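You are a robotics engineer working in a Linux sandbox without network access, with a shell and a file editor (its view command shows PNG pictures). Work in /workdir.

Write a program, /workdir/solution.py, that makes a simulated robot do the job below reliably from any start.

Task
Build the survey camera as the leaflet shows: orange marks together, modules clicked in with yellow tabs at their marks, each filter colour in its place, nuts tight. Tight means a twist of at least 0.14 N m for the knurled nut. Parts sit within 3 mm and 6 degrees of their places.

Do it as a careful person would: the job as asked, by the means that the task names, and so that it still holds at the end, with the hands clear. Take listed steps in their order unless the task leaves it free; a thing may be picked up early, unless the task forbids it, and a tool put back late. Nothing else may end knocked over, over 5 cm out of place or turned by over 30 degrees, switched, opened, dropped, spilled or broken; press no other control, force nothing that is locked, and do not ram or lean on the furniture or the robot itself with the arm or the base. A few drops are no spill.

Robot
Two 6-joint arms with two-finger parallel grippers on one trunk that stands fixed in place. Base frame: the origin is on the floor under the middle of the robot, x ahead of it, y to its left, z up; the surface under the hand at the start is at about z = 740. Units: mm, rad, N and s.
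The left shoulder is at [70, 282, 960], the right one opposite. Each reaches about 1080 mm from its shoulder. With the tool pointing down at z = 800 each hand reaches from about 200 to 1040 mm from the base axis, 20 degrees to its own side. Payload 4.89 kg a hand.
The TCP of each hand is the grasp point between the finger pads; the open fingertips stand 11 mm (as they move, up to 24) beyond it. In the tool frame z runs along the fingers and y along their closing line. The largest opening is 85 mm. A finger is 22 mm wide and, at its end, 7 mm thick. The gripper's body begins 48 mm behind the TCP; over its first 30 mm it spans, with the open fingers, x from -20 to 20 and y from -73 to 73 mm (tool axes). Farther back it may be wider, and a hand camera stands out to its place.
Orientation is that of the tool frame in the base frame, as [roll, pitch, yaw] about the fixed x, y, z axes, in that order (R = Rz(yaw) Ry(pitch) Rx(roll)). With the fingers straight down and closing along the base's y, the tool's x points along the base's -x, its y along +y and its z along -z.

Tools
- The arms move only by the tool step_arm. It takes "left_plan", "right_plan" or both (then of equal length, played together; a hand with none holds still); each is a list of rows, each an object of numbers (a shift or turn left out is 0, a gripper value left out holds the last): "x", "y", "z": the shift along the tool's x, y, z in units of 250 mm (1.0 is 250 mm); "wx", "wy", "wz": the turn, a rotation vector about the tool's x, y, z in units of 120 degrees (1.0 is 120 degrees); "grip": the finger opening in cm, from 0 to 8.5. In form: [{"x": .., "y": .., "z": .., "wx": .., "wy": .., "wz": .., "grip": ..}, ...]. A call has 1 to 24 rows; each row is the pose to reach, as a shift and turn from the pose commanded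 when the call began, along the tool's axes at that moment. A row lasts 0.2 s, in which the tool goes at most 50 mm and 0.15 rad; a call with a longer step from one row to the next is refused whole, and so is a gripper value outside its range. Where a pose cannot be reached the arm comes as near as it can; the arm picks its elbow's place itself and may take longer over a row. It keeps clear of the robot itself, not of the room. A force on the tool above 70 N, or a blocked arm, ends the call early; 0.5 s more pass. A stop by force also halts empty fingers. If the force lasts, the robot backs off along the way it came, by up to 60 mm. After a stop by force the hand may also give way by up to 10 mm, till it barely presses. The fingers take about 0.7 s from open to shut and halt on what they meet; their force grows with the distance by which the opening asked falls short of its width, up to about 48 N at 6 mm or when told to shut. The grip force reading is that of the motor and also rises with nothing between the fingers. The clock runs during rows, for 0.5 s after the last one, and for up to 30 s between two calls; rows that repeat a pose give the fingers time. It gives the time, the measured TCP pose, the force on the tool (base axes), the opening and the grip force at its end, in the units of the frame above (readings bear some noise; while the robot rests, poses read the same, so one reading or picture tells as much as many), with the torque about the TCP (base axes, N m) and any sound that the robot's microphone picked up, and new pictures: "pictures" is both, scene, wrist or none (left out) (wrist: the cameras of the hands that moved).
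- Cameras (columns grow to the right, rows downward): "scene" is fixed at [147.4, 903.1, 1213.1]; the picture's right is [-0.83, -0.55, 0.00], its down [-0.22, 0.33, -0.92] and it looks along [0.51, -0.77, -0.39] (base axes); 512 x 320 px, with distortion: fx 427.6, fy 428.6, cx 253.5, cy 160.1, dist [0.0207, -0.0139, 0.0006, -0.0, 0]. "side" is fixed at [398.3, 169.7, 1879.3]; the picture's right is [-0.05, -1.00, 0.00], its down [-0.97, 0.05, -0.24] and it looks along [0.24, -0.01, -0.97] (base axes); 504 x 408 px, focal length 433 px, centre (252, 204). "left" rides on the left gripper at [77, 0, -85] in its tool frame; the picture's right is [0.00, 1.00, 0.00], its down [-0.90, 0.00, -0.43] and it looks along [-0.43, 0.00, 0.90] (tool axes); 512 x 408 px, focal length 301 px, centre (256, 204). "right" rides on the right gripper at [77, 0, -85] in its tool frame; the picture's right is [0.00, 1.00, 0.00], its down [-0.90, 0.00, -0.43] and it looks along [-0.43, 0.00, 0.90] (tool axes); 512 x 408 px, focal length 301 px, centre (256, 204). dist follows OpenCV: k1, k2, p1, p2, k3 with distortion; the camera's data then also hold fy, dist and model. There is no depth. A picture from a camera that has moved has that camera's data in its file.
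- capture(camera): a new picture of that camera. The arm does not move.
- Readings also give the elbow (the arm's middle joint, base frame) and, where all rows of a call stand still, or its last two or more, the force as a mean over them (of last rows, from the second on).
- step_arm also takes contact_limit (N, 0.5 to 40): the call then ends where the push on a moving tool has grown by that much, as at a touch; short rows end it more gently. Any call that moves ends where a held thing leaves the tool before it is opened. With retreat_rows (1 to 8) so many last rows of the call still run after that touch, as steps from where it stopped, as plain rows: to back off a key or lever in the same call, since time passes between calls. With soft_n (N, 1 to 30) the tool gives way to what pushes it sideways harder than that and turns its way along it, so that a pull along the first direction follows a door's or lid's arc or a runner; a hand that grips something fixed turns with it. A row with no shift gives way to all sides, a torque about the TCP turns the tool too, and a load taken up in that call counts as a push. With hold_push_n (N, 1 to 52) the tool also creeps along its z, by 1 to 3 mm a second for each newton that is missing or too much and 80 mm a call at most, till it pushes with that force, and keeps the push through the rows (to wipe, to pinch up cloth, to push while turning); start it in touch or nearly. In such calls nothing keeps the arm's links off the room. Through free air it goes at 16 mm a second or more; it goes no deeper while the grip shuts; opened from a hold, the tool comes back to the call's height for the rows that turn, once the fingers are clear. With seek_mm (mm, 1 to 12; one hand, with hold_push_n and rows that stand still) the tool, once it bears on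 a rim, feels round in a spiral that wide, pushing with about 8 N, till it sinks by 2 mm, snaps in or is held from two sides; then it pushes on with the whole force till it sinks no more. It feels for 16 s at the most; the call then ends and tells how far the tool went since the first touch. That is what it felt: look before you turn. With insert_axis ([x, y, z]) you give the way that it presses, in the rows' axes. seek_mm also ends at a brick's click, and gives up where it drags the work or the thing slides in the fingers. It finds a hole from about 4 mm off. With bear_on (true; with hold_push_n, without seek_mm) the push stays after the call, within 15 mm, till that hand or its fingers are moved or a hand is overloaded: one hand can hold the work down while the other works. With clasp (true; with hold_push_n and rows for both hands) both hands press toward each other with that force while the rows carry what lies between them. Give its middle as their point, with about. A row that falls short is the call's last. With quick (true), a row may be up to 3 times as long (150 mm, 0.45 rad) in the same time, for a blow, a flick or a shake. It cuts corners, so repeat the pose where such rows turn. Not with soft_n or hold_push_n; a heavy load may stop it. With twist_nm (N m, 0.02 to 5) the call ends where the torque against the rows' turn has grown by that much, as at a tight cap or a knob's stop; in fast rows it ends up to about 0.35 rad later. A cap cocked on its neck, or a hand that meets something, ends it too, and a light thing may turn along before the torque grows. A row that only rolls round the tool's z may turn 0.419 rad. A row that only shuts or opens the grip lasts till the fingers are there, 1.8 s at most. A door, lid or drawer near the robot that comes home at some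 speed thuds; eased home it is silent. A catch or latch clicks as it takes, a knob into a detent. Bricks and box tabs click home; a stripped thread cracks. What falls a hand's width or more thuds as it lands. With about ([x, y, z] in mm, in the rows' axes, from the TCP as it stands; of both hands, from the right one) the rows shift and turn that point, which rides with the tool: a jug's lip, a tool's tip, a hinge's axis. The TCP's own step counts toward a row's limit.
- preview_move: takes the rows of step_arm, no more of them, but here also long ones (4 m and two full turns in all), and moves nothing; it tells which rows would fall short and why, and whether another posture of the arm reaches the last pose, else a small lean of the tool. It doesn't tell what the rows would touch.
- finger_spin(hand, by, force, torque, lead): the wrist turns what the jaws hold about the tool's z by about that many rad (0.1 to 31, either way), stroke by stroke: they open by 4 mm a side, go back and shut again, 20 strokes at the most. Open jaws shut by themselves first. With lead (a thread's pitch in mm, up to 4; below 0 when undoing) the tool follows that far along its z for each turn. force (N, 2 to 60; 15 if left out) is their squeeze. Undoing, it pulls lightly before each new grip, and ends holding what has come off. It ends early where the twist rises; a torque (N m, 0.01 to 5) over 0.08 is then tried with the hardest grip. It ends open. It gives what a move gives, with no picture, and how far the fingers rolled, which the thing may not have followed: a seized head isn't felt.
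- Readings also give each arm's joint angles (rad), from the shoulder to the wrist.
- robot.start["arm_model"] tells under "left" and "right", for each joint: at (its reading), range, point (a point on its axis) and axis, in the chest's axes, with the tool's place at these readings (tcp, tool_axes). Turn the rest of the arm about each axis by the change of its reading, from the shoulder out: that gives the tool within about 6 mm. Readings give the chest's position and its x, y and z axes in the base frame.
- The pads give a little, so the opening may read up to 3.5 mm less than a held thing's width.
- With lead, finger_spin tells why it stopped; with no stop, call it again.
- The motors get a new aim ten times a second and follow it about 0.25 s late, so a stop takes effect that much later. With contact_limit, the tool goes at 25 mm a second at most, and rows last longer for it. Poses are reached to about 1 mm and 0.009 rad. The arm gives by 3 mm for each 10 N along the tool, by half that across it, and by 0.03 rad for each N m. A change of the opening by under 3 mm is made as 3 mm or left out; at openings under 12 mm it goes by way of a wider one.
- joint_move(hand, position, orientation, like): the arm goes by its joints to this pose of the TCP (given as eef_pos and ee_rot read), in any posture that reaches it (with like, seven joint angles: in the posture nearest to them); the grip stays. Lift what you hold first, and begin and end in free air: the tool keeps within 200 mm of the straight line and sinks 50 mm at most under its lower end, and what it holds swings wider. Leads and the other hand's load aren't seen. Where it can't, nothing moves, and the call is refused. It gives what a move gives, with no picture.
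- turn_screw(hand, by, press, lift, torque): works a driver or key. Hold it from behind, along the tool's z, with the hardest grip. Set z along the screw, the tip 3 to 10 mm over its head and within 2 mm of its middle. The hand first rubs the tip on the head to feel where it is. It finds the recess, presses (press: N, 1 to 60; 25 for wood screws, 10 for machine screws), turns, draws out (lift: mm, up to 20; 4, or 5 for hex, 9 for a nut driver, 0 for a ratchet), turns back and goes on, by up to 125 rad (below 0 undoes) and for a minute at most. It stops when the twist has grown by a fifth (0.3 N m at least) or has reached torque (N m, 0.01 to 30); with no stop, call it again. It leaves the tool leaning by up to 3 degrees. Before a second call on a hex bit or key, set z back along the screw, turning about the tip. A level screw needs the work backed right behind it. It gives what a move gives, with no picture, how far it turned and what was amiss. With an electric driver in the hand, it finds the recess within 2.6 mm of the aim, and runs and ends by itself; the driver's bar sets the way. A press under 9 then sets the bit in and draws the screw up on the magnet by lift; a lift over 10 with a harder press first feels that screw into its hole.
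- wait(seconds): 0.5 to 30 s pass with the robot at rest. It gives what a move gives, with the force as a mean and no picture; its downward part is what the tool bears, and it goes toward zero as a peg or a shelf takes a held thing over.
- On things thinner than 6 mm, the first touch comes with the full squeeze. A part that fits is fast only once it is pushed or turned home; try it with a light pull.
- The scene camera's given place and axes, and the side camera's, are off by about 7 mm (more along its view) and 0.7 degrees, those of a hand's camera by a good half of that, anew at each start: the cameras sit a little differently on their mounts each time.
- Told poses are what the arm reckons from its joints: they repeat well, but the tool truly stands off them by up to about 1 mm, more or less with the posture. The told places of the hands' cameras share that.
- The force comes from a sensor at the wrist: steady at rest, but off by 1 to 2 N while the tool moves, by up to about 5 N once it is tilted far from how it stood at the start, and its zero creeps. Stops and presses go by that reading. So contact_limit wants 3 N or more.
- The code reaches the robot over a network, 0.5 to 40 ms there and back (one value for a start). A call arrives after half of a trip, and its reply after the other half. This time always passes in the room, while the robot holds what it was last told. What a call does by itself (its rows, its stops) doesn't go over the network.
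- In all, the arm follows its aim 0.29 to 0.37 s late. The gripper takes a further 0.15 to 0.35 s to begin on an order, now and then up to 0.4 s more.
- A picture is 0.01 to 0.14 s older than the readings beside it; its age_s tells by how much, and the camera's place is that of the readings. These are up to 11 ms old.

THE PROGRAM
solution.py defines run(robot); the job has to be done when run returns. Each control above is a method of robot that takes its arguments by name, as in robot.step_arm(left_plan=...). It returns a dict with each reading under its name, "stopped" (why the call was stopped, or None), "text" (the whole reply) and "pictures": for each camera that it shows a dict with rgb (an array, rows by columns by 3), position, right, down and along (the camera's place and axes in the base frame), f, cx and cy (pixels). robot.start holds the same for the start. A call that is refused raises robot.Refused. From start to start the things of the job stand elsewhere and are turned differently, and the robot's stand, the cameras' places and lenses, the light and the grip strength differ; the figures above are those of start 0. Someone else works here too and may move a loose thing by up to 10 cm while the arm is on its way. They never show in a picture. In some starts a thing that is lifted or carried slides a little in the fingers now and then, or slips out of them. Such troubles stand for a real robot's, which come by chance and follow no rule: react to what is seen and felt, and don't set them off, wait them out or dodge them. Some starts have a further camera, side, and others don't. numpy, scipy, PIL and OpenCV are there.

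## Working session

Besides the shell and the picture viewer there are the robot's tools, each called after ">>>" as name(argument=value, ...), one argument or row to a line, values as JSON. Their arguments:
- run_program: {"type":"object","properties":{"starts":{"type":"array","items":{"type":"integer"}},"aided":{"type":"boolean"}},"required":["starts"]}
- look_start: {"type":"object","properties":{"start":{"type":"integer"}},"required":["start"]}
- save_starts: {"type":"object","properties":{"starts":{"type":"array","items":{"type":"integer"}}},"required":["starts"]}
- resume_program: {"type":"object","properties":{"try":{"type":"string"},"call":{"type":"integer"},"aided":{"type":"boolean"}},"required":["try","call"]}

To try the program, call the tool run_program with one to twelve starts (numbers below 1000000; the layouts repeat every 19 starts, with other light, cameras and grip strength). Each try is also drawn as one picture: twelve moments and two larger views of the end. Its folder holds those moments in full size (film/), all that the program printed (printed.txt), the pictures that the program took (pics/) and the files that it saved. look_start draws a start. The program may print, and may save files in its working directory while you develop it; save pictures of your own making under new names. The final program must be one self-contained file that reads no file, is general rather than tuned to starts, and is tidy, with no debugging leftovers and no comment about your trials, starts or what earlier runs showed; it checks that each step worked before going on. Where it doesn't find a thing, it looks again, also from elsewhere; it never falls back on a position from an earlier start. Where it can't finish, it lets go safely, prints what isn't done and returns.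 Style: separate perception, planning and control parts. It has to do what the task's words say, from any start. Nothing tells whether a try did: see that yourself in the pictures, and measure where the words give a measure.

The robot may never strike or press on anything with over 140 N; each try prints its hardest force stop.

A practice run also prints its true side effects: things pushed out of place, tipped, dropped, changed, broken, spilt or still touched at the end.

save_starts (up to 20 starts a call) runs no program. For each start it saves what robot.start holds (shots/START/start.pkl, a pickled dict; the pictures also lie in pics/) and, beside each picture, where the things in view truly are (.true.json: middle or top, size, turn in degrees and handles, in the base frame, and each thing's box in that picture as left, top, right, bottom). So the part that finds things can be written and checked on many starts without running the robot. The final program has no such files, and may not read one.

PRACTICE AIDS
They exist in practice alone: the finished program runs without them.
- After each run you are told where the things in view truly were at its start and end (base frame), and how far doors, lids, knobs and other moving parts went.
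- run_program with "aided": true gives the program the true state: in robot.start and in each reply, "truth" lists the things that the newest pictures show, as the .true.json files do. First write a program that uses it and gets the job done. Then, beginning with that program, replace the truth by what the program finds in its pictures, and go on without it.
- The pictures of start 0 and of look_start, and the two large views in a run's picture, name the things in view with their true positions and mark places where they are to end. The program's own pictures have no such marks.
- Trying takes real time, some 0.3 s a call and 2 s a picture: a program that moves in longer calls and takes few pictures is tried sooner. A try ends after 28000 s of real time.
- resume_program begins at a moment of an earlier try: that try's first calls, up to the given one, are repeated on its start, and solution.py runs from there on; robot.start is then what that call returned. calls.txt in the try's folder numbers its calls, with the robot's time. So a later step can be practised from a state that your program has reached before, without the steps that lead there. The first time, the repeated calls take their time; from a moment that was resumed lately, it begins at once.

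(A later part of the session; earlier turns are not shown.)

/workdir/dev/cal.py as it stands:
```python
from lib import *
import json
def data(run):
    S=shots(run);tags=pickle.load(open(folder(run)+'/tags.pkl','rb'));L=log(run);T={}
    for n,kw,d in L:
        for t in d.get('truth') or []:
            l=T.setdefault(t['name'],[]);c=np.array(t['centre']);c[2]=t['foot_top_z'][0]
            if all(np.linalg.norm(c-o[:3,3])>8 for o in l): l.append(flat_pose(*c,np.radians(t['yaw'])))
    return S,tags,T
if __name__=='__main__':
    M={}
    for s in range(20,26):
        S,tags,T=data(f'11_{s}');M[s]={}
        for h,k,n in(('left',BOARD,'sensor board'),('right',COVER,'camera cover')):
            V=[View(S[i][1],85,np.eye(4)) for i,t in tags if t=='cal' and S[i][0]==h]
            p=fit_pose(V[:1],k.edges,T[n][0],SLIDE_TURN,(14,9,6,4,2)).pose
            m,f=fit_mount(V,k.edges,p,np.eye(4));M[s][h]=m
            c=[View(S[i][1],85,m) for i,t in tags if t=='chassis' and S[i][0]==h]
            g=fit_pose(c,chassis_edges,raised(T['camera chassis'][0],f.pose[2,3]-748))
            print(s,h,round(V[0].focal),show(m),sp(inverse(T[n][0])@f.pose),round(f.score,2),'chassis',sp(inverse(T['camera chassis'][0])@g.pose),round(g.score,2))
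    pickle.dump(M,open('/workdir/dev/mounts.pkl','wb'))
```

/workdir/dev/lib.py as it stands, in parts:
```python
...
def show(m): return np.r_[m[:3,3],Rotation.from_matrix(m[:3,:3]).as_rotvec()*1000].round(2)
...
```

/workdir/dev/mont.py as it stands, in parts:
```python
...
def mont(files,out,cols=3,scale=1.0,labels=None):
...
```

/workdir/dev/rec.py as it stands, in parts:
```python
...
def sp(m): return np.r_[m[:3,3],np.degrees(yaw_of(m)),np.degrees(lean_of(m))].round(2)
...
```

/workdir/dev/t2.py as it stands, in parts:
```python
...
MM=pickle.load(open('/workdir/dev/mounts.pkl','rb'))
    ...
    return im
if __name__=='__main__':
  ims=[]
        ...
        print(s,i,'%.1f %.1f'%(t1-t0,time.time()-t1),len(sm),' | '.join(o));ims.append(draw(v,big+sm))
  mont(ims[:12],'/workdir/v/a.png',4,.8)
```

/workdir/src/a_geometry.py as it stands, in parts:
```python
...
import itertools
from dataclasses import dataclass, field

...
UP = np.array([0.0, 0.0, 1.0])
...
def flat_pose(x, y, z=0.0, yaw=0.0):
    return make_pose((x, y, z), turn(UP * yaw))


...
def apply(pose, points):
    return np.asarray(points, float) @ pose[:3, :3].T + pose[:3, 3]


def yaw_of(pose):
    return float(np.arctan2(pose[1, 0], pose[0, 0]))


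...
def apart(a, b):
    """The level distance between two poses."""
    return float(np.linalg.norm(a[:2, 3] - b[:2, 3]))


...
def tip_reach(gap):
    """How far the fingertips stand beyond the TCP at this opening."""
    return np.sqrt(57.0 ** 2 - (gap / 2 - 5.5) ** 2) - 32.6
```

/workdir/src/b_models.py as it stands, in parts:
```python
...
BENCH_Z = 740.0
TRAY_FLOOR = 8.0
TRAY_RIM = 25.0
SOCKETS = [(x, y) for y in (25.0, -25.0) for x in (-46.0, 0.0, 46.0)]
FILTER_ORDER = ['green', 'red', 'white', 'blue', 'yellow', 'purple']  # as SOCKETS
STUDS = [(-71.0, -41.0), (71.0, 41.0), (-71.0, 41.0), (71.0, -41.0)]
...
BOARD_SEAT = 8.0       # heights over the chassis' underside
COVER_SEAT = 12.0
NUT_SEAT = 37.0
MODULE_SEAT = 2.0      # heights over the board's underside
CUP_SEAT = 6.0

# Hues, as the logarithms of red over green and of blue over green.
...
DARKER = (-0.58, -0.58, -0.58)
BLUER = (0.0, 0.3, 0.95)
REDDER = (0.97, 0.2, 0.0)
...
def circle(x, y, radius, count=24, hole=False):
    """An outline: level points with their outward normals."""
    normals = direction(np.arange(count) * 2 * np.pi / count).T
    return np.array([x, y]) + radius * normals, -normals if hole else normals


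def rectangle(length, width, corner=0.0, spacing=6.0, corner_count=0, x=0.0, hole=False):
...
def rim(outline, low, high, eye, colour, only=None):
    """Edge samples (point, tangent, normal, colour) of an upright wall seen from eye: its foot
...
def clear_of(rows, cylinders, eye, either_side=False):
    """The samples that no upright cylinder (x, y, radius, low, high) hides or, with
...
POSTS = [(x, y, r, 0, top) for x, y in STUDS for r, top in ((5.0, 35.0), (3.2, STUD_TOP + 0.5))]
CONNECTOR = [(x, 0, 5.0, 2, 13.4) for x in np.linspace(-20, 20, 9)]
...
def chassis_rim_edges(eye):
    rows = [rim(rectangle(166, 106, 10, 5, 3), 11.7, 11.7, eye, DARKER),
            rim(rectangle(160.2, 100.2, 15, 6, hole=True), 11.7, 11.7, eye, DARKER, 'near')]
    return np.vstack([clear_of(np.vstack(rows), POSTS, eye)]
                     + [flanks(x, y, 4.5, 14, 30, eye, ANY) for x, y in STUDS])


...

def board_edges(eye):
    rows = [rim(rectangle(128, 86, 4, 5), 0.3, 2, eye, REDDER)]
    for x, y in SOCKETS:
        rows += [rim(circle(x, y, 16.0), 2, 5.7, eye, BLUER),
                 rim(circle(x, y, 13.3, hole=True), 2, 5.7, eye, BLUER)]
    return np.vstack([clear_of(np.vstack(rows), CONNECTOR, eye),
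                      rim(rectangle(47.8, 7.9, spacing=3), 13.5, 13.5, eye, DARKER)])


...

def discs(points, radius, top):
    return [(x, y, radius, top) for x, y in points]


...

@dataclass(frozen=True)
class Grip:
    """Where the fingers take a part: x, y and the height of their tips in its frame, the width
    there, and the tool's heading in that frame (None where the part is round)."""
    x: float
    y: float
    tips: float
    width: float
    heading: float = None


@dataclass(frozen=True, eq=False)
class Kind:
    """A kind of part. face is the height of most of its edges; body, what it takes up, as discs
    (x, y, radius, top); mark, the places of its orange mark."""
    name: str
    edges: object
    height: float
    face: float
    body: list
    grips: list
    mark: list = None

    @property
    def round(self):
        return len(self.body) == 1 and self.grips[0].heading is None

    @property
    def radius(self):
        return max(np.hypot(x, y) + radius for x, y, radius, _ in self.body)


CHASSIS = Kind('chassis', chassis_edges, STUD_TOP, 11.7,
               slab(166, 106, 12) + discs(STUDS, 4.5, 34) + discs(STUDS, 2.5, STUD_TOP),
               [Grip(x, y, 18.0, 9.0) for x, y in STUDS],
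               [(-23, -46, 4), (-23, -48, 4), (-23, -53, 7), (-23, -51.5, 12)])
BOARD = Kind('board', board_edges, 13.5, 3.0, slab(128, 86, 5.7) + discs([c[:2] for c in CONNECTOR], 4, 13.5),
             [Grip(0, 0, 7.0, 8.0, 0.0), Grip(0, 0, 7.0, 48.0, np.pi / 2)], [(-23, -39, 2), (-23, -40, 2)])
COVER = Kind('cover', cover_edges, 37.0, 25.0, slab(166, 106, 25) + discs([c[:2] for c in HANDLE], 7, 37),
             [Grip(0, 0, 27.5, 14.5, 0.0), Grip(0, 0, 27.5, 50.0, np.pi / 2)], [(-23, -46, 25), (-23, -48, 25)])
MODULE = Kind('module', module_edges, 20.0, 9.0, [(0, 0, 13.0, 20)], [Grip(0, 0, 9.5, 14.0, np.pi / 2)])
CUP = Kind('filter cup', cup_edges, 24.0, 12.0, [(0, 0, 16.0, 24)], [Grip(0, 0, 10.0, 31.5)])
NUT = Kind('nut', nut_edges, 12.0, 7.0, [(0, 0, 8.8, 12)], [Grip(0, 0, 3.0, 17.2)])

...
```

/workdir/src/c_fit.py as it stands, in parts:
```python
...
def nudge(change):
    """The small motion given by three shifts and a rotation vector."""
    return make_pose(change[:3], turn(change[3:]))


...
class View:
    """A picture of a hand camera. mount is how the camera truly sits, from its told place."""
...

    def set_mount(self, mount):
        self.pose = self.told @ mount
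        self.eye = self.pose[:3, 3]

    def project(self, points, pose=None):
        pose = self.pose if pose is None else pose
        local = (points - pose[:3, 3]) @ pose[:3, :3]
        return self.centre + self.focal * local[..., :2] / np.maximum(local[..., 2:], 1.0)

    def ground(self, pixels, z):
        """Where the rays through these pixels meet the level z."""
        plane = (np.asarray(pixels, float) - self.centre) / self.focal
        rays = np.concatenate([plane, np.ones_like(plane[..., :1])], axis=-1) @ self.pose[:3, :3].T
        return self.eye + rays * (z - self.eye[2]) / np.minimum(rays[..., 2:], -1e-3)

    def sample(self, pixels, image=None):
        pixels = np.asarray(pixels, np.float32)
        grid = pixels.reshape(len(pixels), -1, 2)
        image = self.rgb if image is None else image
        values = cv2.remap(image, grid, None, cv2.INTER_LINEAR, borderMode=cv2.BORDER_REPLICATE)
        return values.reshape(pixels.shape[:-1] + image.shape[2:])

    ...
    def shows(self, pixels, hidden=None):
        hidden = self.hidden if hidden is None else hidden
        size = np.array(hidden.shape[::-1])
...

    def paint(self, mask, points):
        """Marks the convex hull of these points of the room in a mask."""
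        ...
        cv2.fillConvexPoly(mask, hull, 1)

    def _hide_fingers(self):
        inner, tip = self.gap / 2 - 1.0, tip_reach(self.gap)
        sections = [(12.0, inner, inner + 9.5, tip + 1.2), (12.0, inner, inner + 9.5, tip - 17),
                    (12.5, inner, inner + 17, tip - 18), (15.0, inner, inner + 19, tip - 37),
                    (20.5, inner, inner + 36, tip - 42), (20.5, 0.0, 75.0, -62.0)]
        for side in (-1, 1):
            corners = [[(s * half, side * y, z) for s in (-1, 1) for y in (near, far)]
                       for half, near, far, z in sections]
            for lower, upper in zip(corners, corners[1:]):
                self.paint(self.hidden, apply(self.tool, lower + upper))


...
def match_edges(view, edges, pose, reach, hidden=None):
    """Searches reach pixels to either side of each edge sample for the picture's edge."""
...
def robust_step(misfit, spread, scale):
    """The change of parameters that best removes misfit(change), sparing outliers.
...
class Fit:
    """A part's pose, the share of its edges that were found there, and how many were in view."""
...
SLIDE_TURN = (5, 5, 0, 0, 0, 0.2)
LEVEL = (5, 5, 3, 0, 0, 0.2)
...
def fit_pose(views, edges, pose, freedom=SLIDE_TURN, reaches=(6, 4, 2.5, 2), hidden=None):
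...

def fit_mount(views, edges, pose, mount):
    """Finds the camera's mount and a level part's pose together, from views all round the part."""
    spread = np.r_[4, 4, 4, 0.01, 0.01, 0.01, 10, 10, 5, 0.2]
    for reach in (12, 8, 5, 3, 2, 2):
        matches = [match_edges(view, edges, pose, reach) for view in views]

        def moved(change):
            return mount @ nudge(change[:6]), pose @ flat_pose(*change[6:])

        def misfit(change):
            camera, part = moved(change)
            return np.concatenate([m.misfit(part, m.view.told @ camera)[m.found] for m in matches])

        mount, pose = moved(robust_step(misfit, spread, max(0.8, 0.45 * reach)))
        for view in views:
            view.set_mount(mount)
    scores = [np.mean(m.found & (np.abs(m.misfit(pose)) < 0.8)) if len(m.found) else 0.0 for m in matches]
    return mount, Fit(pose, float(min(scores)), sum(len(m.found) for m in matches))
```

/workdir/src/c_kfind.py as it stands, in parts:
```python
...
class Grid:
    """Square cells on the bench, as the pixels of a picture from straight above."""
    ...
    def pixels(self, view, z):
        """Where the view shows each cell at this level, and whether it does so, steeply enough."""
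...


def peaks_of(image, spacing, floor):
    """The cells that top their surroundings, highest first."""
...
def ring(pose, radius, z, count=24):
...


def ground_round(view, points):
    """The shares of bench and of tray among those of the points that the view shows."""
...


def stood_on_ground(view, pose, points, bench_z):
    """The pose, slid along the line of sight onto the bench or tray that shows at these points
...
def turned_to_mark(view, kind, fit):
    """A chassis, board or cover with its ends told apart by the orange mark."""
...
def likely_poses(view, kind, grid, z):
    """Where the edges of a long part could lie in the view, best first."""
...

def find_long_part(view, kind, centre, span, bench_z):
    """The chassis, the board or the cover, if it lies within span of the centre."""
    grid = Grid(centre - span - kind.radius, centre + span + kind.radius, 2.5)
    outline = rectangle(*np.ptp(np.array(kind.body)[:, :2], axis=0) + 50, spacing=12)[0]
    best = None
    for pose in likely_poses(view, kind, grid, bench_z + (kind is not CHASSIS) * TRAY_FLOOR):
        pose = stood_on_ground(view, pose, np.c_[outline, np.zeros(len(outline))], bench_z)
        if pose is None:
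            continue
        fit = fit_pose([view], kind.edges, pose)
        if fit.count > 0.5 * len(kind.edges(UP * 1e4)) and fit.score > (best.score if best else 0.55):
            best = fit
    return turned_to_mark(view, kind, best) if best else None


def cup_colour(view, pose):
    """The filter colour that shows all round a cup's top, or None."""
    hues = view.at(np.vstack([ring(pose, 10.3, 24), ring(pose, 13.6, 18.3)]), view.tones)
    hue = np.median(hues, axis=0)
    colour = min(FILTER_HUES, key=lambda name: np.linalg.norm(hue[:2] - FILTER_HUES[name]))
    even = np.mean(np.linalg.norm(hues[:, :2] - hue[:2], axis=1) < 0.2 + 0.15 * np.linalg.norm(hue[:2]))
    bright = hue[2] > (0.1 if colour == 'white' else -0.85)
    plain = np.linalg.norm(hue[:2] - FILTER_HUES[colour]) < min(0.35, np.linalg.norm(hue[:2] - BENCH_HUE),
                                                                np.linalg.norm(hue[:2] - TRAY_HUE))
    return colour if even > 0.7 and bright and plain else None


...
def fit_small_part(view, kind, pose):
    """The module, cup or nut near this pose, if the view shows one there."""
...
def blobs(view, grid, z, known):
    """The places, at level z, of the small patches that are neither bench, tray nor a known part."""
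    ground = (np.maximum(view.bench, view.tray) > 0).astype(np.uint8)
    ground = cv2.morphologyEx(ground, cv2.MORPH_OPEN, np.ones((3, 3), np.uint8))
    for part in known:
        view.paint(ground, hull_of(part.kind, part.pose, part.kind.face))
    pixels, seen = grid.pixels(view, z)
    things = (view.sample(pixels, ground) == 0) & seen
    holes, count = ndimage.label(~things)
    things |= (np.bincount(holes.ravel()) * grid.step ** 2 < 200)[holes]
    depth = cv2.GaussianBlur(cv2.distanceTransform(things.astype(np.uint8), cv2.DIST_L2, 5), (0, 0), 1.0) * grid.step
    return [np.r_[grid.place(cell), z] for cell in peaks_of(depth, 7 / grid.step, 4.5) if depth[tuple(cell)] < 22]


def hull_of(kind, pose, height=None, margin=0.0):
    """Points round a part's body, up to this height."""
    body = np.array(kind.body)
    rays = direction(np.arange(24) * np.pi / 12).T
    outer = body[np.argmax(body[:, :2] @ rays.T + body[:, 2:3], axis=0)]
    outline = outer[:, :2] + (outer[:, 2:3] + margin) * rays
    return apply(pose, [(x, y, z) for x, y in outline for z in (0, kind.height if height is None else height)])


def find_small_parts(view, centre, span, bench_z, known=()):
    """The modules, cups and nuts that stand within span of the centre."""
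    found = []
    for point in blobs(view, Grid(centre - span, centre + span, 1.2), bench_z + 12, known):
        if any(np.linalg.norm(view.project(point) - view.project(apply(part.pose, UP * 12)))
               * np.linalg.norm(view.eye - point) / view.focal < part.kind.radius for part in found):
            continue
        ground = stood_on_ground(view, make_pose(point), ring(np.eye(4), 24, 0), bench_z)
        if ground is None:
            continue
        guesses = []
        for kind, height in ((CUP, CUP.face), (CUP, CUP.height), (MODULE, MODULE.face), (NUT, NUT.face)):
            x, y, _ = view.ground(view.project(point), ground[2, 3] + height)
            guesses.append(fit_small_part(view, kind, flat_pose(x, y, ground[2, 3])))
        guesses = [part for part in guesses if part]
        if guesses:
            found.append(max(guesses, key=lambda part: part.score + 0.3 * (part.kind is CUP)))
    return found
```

```bash
cd /workdir; python3 - <<'E'
s=open('src/c_fit.py').read()
a=s.index('    def _hide_fingers');b=s.index('@dataclass\nclass Match')
s=s[:a]+'''    def _hide_fingers(self):
        for side in (-1, 1):
            corners = [[(s * (half + 1.2), side * y, z + 1.2) for s in (-1, 1) for y in (near - 1, far + 1.5)]
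                       for half, near, far, z in finger_sections(self.gap)]
            for lower, upper in zip(corners, corners[1:]):
                self.paint(self.hidden, apply(self.tool, lower + upper))


'''+s[b:]
a=s.index('def fit_mount')
s=s[:a]+'''def fit_mount(views, edges, poses, mount):
    """Finds the camera's mount and a level part's pose together, from views all round the part.
    poses are where each view alone puts it."""
    spread = np.r_[4, 4, 4, 0.01, 0.01, 0.01, 10, 10, 5, 0.2]
    pose = poses[0]
    for scale in (20, 2, 1.2, 0.8, 0.8):
        matches = [match_edges(view, edges, own, 2.5) for view, own in zip(views, poses)]

        def moved(change):
            return mount @ nudge(change[:6]), pose @ flat_pose(*change[6:])

        def misfit(change):
            camera, part = moved(change)
            return np.concatenate([m.misfit(part, m.view.told @ camera)[m.found] for m in matches])

        mount, pose = moved(robust_step(misfit, spread, scale))
        if scale < 2:
            poses = [pose] * len(views)
            for view in views:
                view.set_mount(mount)
    scores = [np.mean(m.found & (np.abs(m.misfit(pose)) < 0.8)) if len(m.found) else 0.0 for m in matches]
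    return mount, Fit(pose, float(min(scores)), sum(len(m.found) for m in matches))
'''
s=s.replace('''    def set_mount(self, mount):
''','''    def set_mount(self, mount):
        self.mount = mount
''')
open('src/c_fit.py','w').write(s)

s=open('src/a_geometry.py').read()
s=s.replace("from dataclasses import dataclass, field","from dataclasses import dataclass, replace")
s=s.rstrip()+'''


def finger_sections(gap):
    """A finger from its tip to the gripper's body: half width, inner and outer y, and z."""
    inner, tip = gap / 2, tip_reach(gap)
    return [(11, inner, inner + 7.5, tip), (11, inner, inner + 7.5, tip - 18), (11.5, inner, inner + 15, tip - 19),
            (13.5, inner, inner + 18, tip - 37), (19.5, inner, inner + 34, tip - 43), (19.5, 0, 73, -63)]
'''
open('src/a_geometry.py','w').write(s)

s=open('src/b_models.py').read()
s=s.replace('''def board_edges(eye):
    rows = [rim(rectangle(128, 86, 4, 5), 0.3, 2, eye, REDDER)]
    for x, y in SOCKETS:
        rows += [rim(circle(x, y, 16.0), 2, 5.7, eye, BLUER),
                 rim(circle(x, y, 13.3, hole=True), 2, 5.7, eye, BLUER)]
    return np.vstack([clear_of(np.vstack(rows), CONNECTOR, eye),
                      rim(rectangle(47.8, 7.9, spacing=3), 13.5, 13.5, eye, DARKER)])
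''','''def board_edges(eye, fitted=()):
    """fitted: the cylinders of what stands on the board."""
    rows = [rim(rectangle(128, 86, 4, 5), 0.3, 2, eye, REDDER)]
    for x, y in SOCKETS:
        rows += [rim(circle(x, y, 16.0), 2, 5.7, eye, BLUER),
                 rim(circle(x, y, 13.3, hole=True), 2, 5.7, eye, BLUER)]
    rows = [clear_of(np.vstack(rows), CONNECTOR, eye), rim(rectangle(47.8, 7.9, spacing=3), 13.5, 13.5, eye, DARKER)]
    return clear_of(np.vstack(rows), fitted, eye)
''')
s=s.replace('''def discs(points''','''def lifted(edges, height):
    """The edges of a part that lies this much above the frame's origin."""
    return lambda eye: edges(eye - UP * height) + height * np.eye(12)[2]


def discs(points''')
s=s.replace('''    (x, y, radius, top); mark, the places of its orange mark."""''','''    (x, y, radius, top); mark, the places of its orange mark; entry, the height over its seat at
    which it begins to mate."""''')
s=s.replace('''    grips: list
    mark: list = None
''','''    grips: list
    entry: float = 0.0
    mark: list = None
''')
s=s.replace('''               [(-23, -46, 4), (-23, -48, 4)''','''               mark=[(-23, -46, 4), (-23, -48, 4)''')
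s=s.replace("np.pi / 2)], [(-23, -39, 2)","np.pi / 2)], 10.0, [(-23, -39, 2)").replace("np.pi / 2)], [(-23, -46, 25)","np.pi / 2)], 13.0, [(-23, -46, 25)")
s=s.replace("[Grip(0, 0, 9.5, 14.0, np.pi / 2)])","[Grip(0, 0, 9.5, 14.0, np.pi / 2)], 4.0)").replace("[Grip(0, 0, 10.0, 31.5)])","[Grip(0, 0, 10.0, 31.5)], 5.0)").replace("[Grip(0, 0, 3.0, 17.2)])","[Grip(0, 0, 3.0, 17.2)], 9.0)")
s=s.replace("MODULE_SEAT = 2.0      # heights over the board's underside\nCUP_SEAT = 6.0\n","").replace("COVER_SEAT = 12.0\n","MODULE_SEAT = 10.0\nCUP_SEAT = 14.0\nCOVER_SEAT = 12.0\nTHREAD_PITCH = 0.8\n").replace("THREAD_PITCH = 0.8\nNUT_SEAT = 37.0\n","NUT_SEAT = 37.0\nTHREAD_PITCH = 0.8\n")
s=s.rstrip()+'''


@dataclass(frozen=True)
class Step:
    """One part of the leaflet, with its seat in the frame of the chassis."""
    kind: Kind
    x: float
    y: float
    z: float
    colour: str = ''

    @property
    def name(self):
        return f'{self.colour} {self.kind.name} at ({self.x:.0f}, {self.y:.0f})'.strip()

    def seat(self, chassis):
        return chassis @ flat_pose(self.x, self.y, self.z)


LEAFLET = ([Step(BOARD, 0, 0, BOARD_SEAT)]
           + [Step(MODULE, x, y, MODULE_SEAT) for x, y in SOCKETS]
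           + [Step(CUP, x, y, CUP_SEAT, colour) for (x, y), colour in zip(SOCKETS, FILTER_ORDER)]
           + [Step(COVER, 0, 0, COVER_SEAT)]
           + [Step(NUT, x, y, NUT_SEAT) for x, y in STUDS])


def assembly_kind(done):
    """The chassis as it looks, and as it can be gripped, with these steps done."""
    body = CHASSIS.body + [(step.x + x, step.y + y, radius, step.z + top)
                           for step in done for x, y, radius, top in step.kind.body]
    fitted = [(step.x, step.y, step.kind.radius + 0.5, 0, step.z + step.kind.height)
              for step in done if step.kind.mark is None]
    kinds = {step.kind for step in done}
    if COVER in kinds:
        return replace(CHASSIS, body=body, face=COVER_SEAT + COVER.face,
                       edges=lambda eye: clear_of(lifted(cover_edges, COVER_SEAT)(eye), fitted, eye),
                       grips=[replace(grip, tips=grip.tips + COVER_SEAT) for grip in COVER.grips],
                       mark=[(x, y, z + COVER_SEAT) for x, y, z in COVER.mark])
    if BOARD in kinds:
        def edges(eye):
            board = clear_of(lifted(board_edges, BOARD_SEAT)(eye), POSTS, eye)
            return clear_of(np.vstack([chassis_rim_edges(eye), board]), fitted, eye)

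        return replace(CHASSIS, body=body, edges=edges,
                       mark=CHASSIS.mark + [(x, y, z + BOARD_SEAT) for x, y, z in BOARD.mark])
    return CHASSIS
'''
s=s.replace('''def board_edges(eye, fitted=()):
    """fitted: the cylinders of what stands on the board."""
''','''def board_edges(eye):
''').replace('''    rows = [clear_of(np.vstack(rows), CONNECTOR, eye), rim(rectangle(47.8, 7.9, spacing=3), 13.5, 13.5, eye, DARKER)]
    return clear_of(np.vstack(rows), fitted, eye)
''','''    return np.vstack([clear_of(np.vstack(rows), CONNECTOR, eye),
                      rim(rectangle(47.8, 7.9, spacing=3), 13.5, 13.5, eye, DARKER)])
''')
open('src/b_models.py','w').write(s)

s=open('src/c_kfind.py').read()
a=s.index('def find_long_part');b=s.index('def cup_colour')
s=s[:a]+'''def fit_long_part(view, kind, pose, freedom=SLIDE_TURN, share=0.45):
    """The chassis, board or cover near this pose, if the view shows that share of it there."""
    fit = fit_pose([view], kind.edges, pose, freedom, (8, 5, 3, 2))
    enough = fit.count > share * len(kind.edges(UP * 1e4))
    return turned_to_mark(view, kind, fit) if enough and fit.score > 0.55 else None


def find_long_part(view, kind, centre, span, bench_z, freedom=SLIDE_TURN):
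    """The chassis, the board or the cover, if it lies within span of the centre."""
    grid = Grid(centre - span - kind.radius, centre + span + kind.radius, 2.5)
    surround = hull_of(kind, np.eye(4), 0.0, 17.0)
    poses = [stood_on_ground(view, pose, surround, bench_z)
             for pose in likely_poses(view, kind, grid, bench_z + TRAY_FLOOR / 2)]
    parts = [fit_long_part(view, kind, pose, freedom) for pose in poses if pose is not None]
    return max(filter(None, parts), key=lambda part: part.score, default=None)


'''+s[b:]
s=s.replace('''        guesses = []
        for kind, height in ((CUP, CUP.face), (CUP, CUP.height), (MODULE, MODULE.face), (NUT, NUT.face)):
            x, y, _ = view.ground(view.project(point), ground[2, 3] + height)
            guesses.append(fit_small_part(view, kind, flat_pose(x, y, ground[2, 3])))
        guesses = [part for part in guesses if part]
        if guesses:
            found.append(max(guesses, key=lambda part: part.score + 0.3 * (part.kind is CUP)))
    return found
''','''        part = identify(view, view.project(point), ground[2, 3])
        if part and all(apart(part.pose, other.pose) > 12 for other in found):
            found.append(part)
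    return found
''')
s=s.replace('''def find_small_parts''','''def identify(view, pixel, z):
    """The small part that stands at level z and shows round this pixel, or None."""
    best = None
    for shift in ((0, 0), (2.5, 0), (-2.5, 0), (0, 2.5), (0, -2.5)):
        for kind, height in ((CUP, CUP.face), (CUP, CUP.height), (MODULE, MODULE.face), (NUT, NUT.face)):
            place = view.ground(pixel, z + height)[:2] + shift
            part = fit_small_part(view, kind, flat_pose(*place, z))
            if part and (best is None or (part.kind is CUP, part.score) > (best.kind is CUP, best.score)):
                best = part
        if best and best.score > 0.8:
            break
    return best


def find_small_parts''')
s=s.replace('''    return [np.r_[grid.place(cell), z] for cell in peaks_of(depth, 7 / grid.step, 4.5) if depth[tuple(cell)] < 22]''','''    return [np.r_[grid.place(cell), z] for cell in peaks_of(depth, 7 / grid.step, 5.0) if depth[tuple(cell)] < 22]''')
s=s.replace('''    return apply(pose, [(x, y, z) for x, y in outline for z in (0, kind.height if height is None else height)])''','''    return apply(pose, [(x, y, z) for x, y in outline for z in (0, kind.height if height is None else height)])''')
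open('src/c_kfind.py','w').write(s)
E
cat > src/c_scene.py <<'E'


# ======================================================================================
# Perception: what is known of the bench and of everything on it
# ======================================================================================

STATION = 680.0    # the kit lies within this distance of the chassis


def agreed(sightings):
    """One part for each place that several sightings give, the surest first."""
    groups = []
    for part in sorted(sightings, key=lambda part: -part.score):
        group = next((g for g in groups if g[0].name == part.name and apart(g[0].pose, part.pose) < 15), None)
        groups.append([part]) if group is None else group.append(part)
    parts = []
    for group in sorted(groups, key=lambda g: -sum(part.score ** 4 for part in g)):
        marked = max(group, key=lambda part: part.mark * part.score)
        pose = flat_pose(*group[0].pose[:3, 3], yaw_of(marked.pose))
        if all(apart(pose, other.pose) > 15 for other in parts):
            parts.append(replace(marked, pose=pose, score=sum(part.score ** 4 for part in group)))
    return parts


class Scene:
    """The assembly, the loose parts, the trays and the free bench."""

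    def __init__(self):
        self.bench_z = BENCH_Z
        self.done = []
        self.assembly = None
        self.loose = []
        self.grid = Grid((350, -900), (1200, 900), 2.0)
        self.trays = []
        self.bench_room = self.tray_room = np.zeros(self.grid.shape, np.float32)
        self.fixtures = np.empty((0, 4))

    def wanted(self, kind):
        return sum(step.kind is kind for step in LEAFLET if step not in self.done)

    def long_parts(self):
        return [part for part in [self.assembly] + self.loose if part and part.kind.mark]

    def tick_off(self, step):
        self.done.append(step)
        self.assembly = replace(self.assembly, kind=assembly_kind(self.done))

    def obstacles(self, without=()):
        """Everything that stands on the bench, as discs (x, y, radius, top)."""
        rows = [self.fixtures]
        for part in [self.assembly] + self.loose:
            if part not in without:
                body = np.array(part.kind.body, float)
                tops = apply(part.pose, body[:, [0, 1, 3]])
                rows.append(np.c_[tops[:, :2], body[:, 2], tops[:, 2]])
        return np.vstack(rows)

    def _search(self, views, kind):
        known = [part for part in self.long_parts() if part.kind.name == kind.name]
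        sightings = [fit_long_part(view, kind, part.pose) for view in views for part in known]
        if not any(sightings):
            sightings = [find_long_part(view, kind, view.eye[:2] + (150, 0), np.array([220, 300]), self.bench_z)
                         for view in views]
        return agreed(filter(None, sightings))[:1]

    def read_long_parts(self, views):
        """Finds chassis, board and cover in views from high up. Tells whether the chassis showed."""
        chassis = self._search(views, assembly_kind(self.done))
        self.loose = [part for kind in (BOARD, COVER) if self.wanted(kind) for part in self._search(views, kind)]
        self.assembly = chassis[0] if chassis else self.assembly
        return bool(chassis)

    def read_all(self, views):
        """Builds the scene anew from views from high up. Tells whether the chassis showed."""
        if not self.read_long_parts(views):
            return False
        self.loose += agreed(part for view in views for part in find_small_parts(
            view, view.eye[:2] + (150, 0), np.array([300, 450]), self.bench_z, self.long_parts()))
        self._map_ground(views)
        self.loose = [part for part in self.loose if self.belongs(part)]
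        return True

    def belongs(self, part):
        """Whether a part is of this kit, and not of the next station."""
        cell = self.grid.cell(part.place)
        on_tray = part.pose[2, 3] > self.bench_z + TRAY_FLOOR / 2
        return apart(part.pose, self.assembly.pose) < STATION and (self.tray_room if on_tray else self.bench_room)[cell] > 0

    def update(self, view, centre, span):
        """Takes in what a near view shows of the small parts round the centre."""
        for part in find_small_parts(view, centre, span, self.bench_z, self.long_parts()):
            if self.belongs(part):
                old = [other for other in self.loose if not other.kind.mark and apart(other.pose, part.pose) < 12]
                if old and old[0].kind is MODULE is part.kind and part.mark < min(0.05, old[0].mark):
                    continue
                self.loose = [other for other in self.loose if other not in old] + [part]
                yield part
        self.loose = [part for part in self.loose if part.kind.mark or not is_gone(view, part)]

    def _footprint(self, part, margin):
        mask = np.zeros(self.grid.shape, np.uint8)
        outline = np.column_stack(self.grid.cell(hull_of(part.kind, part.pose, 0.0, margin))[::-1])
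        return cv2.fillConvexPoly(mask, cv2.convexHull(outline.astype(np.int32)), 1) > 0

    def _map_ground(self, views):
        bench, tray = np.zeros((2,) + self.grid.shape, bool)
        for view in views:
            (low, low_seen), (high, high_seen) = (self.grid.pixels(view, self.bench_z + z) for z in (0, TRAY_RIM))
            bench |= low_seen & (view.sample(low, view.bench) > 0.5)
            tray |= low_seen & high_seen & (view.sample(low, view.tray) * view.sample(high, view.tray) > 0.5)
        for part in [self.assembly] + self.loose:
            if part.pose[2, 3] < self.bench_z + TRAY_FLOOR / 2:
                bench |= self._footprint(part, 5.0)
                tray &= ~self._footprint(part, 3.0)
        own, any_tray, rims = self._map_trays(tray)
        bench = ndimage.binary_closing(bench | any_tray, iterations=6)
        self.bench_room, self.tray_room = (ndimage.distance_transform_edt(mask) * self.grid.step
                                           for mask in (bench & ~any_tray, own))
        self.fixtures = np.vstack(rims + [self._backdrop(bench)])

    def _map_trays(self, tray):
        """The masks of this station's trays and of all trays, and the rims as discs."""
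        own, every = np.zeros((2,) + self.grid.shape, np.uint8)
        rims = []
        labels, count = ndimage.label(ndimage.binary_closing(ndimage.binary_opening(tray), iterations=3))
        for label in np.flatnonzero(np.bincount(labels.ravel())[1:] * self.grid.step ** 2 > 8000) + 1:
            box = centre, size, degrees = cv2.minAreaRect(np.argwhere(labels == label).astype(np.float32))
            corners = np.round(cv2.boxPoints(box)[:, ::-1]).astype(np.int32)
            cv2.fillConvexPoly(every, corners, 1)
            pose = flat_pose(*self.grid.place(centre), 0, np.radians(degrees))
            if abs(pose[1, 3] - self.assembly.pose[1, 3]) < STATION - 200:
                cv2.fillConvexPoly(own, corners, 1)
                outline = rectangle(*np.array(size) * self.grid.step - 9, spacing=5.0)[0]
                places = apply(pose, np.c_[outline, np.zeros(len(outline))])[:, :2]
                rims.append(np.array(discs(places, 5.0, self.bench_z + TRAY_RIM)))
        return own > 0, every > 0, rims

    def _backdrop(self, ground):
        """What hides the bench behind the chassis (the leaflet), taken to lean back steeply."""
        depth = ndimage.distance_transform_edt(~ground) * self.grid.step
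        cells = np.argwhere((depth > 4) & (depth < 100) & (np.indices(depth.shape) % 6 == 0).all(axis=0))
        places = self.grid.place(cells)
        offset = places - self.assembly.place
        rows = np.c_[places, np.full(len(cells), 7.0), self.bench_z + 5 + 1.9 * depth[tuple(cells.T)]]
        return rows[(offset[:, 0] > 50) & (np.abs(offset[:, 1]) < 400)]


def is_gone(view, part):
    """Whether the view shows bare ground where a small part stood."""
    points = ring(part.pose, 4.0, part.kind.face, 12)
    return bool(view.shows(view.project(points)).all()) and sum(ground_round(view, points)) > 0.9 and (
        part.kind is not CUP or sum(ground_round(view, ring(part.pose, 4.0, part.kind.height, 12))) > 0.9)
E
cat > dev/t5.py <<'E'
from t2 import *
ims=[]
def scene_pic(sc):
    im=np.zeros(sc.grid.shape+(3,),'u1');im[sc.bench_room>0]=(120,80,50);im[sc.tray_room>0]=(70,70,150)
    for x,y,r,t in sc.obstacles():
        c=sc.grid.cell([x,y]);g=int(min(255,80+(t-740)*3));cv2.circle(im,(int(c[1]),int(c[0])),int(r/2),(g,g,g),-1)
    im=np.ascontiguousarray(im[::-1,::-1])
    for p in sc.loose:
        c=sc.grid.cell(p.place);cv2.putText(im,(p.colour[:2] or p.kind.name[:1])+'%.1f'%p.score,(im.shape[1]-int(c[1])+6,im.shape[0]-int(c[0])),0,.4,(0,255,0),1)
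    return im
if __name__=='__main__':
  for s in range(20,26):
    S,tags,T=data(f'11_{s}');t0=time.process_time();V=[(S[i][0],View(S[i][1],85,np.eye(4))) for i,t in tags if t=='survey'];sc=Scene()
    sc.read_long_parts([v for h,v in V]);t1=time.process_time();print(s,[(p.name,sp(p.pose).round().tolist(),round(p.score,1),round(p.mark,2)) for p in sc.long_parts()])
    for h,k in(('left',BOARD),('right',COVER)):
        p=[p for p in sc.loose if p.kind is k][0];C=[View(S[i][1],85,np.eye(4)) for i,t in tags if t=='cal' and S[i][0]==h]
        P=[find_long_part(v,k,p.place,25,740,LEVEL) for v in C];print('   ',[q and (round(q.score,2),round(q.mark,2)) for q in P],end=' ')
        m,f=fit_mount([v for v,q in zip(C,P) if q],k.edges,[q.pose for q in P if q],np.eye(4));print(show(m)-show(MM[s][h]),round(f.score,2))
        for hh,v in V:
            if hh==h: v.set_mount(m)
    t2=time.process_time();sc.bench_z=740.5;sc.read_all([v for h,v in V]);print('   ',round(t1-t0,1),round(t2-t1,1),round(time.process_time()-t2,1),[sum(p.kind is k for p in sc.loose) for k in(BOARD,COVER,MODULE,CUP,NUT)])
    ims.append(scene_pic(sc))
  mont(ims,'/workdir/v/a.png',2,.9)
E
cd dev; python3 t5.py
```

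```text
20 [('chassis', [714.0, -110.0, 740.0, 80.0, 0.0], 2.4, 0.1), ('board', [763.0, 141.0, 748.0, -94.0, 0.0], 1.8, 0.43), ('cover', [755.0, -369.0, 748.0, -88.0, 0.0], 1.5, 0.39)]
    [(0.88, 0.63), (0.85, 0.46), (0.74, 0.44), (0.77, 0.63), (0.88, 0.54)] [-0.02  0.   -0.01  0.    0.07  0.06] 0.73
    [(0.95, 0.61), (0.99, 0.49), (0.99, 0.36), (1.0, 0.61), (0.97, 0.54)] [ 0.   -0.02  0.01 -0.04  0.   -0.01] 0.96
    9.8 1.9 9.7 [1, 1, 6, 5, 4]
21 [('chassis', [916.0, -22.0, 740.0, 88.0, 0.0], 1.4, 0.09), ('board', [912.0, 234.0, 748.0, -93.0, 0.0], 0.5, 0.18), ('cover', [907.0, -277.0, 748.0, -88.0, 0.0], 2.0, 0.19)]
    [(0.86, 0.61), (0.86, 0.43), (0.75, 0.38), (0.78, 0.6), (0.86, 0.51)] [-0.01  0.02 -0.01  0.08  0.02 -0.04] 0.74
    [(0.99, 0.64), (0.96, 0.49), (1.0, 0.39), (1.0, 0.67), (0.98, 0.57)] [ 0.   -0.01  0.   -0.03  0.01  0.  ] 0.96
    9.4 2.0 3.7 [1, 1, 6, 6, 4]
22 [('chassis', [819.0, 23.0, 740.0, -90.0, 0.0], 2.0, 0.44), ('board', [842.0, 333.0, 748.0, -165.0, 0.0], 1.8, 0.27), ('cover', [855.0, -225.0, 748.0, -88.0, 0.0], 1.6, 0.41)]
    [(0.88, 0.54), (0.87, 0.48), (0.77, 0.47), (0.8, 0.54), (0.87, 0.57)] [ 0.01 -0.01 -0.01 -0.06 -0.04 -0.01] 0.76
    [(0.99, 0.68), (1.0, 0.56), (1.0, 0.48), (1.0, 0.82), (0.99, 0.63)] [ 0.    0.02 -0.01  0.08 -0.01 -0.01] 0.99
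    9.4 1.9 3.7 [1, 1, 6, 6, 4]
23 [('chassis', [934.0, 5.0, 740.0, 29.0, 0.0], 1.2, 0.16), ('board', [933.0, 272.0, 748.0, -106.0, 0.0], 1.3, 0.2), ('cover', [935.0, -243.0, 748.0, -92.0, 0.0], 2.4, 0.18)]
    [(0.84, 0.5), (0.8, 0.38), (0.7, 0.34), (0.76, 0.57), (0.81, 0.49)] [-0.03  0.06 -0.02  0.23  0.12 -0.18] 0.64
    [(0.98, 0.58), (1.0, 0.46), (1.0, 0.38), (1.0, 0.68), (0.95, 0.56)] [-0.06  0.03  0.01  0.1   0.23 -0.06] 0.86
    9.4 1.9 5.0 [1, 1, 6, 6, 4]
24 [('chassis', [894.0, -80.0, 740.0, -168.0, 0.0], 2.1, 0.55), ('board', [909.0, 135.0, 748.0, -94.0, 0.0], 1.4, 0.19), ('cover', [935.0, -353.0, 748.0, -86.0, 0.0], 2.8, 0.28)]
    [(0.92, 0.63), (0.92, 0.45), (0.81, 0.45), (0.79, 0.62), (0.92, 0.55)] [-0.01  0.01  0.   -0.03  0.02  0.  ] 0.77
    [(1.0, 0.64), (0.99, 0.55), (1.0, 0.45), (1.0, 0.76), (1.0, 0.61)] [ 0.    0.01  0.    0.02  0.   -0.01] 0.99
    9.2 1.8 3.3 [1, 1, 6, 6, 4]
25 [('chassis', [816.0, 6.0, 740.0, 175.0, 0.0], 1.4, 0.2), ('board', [822.0, 255.0, 748.0, -179.0, 0.0], 0.6, 0.3), ('cover', [810.0, -227.0, 748.0, -88.0, 0.0], 3.7, 0.4)]
    [(0.86, 0.59), (0.89, 0.55), (0.72, 0.43), (0.76, 0.55), (0.91, 0.65)] [ 0.01 -0.04  0.01 -0.15 -0.05 -0.01] 0.71
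    [(0.98, 0.67), (1.0, 0.55), (1.0, 0.47), (1.0, 0.75), (0.99, 0.6)] [0.   0.01 0.   0.01 0.01 0.  ] 0.98
    9.4 2.0 3.2 [1, 1, 6, 6, 4]
```

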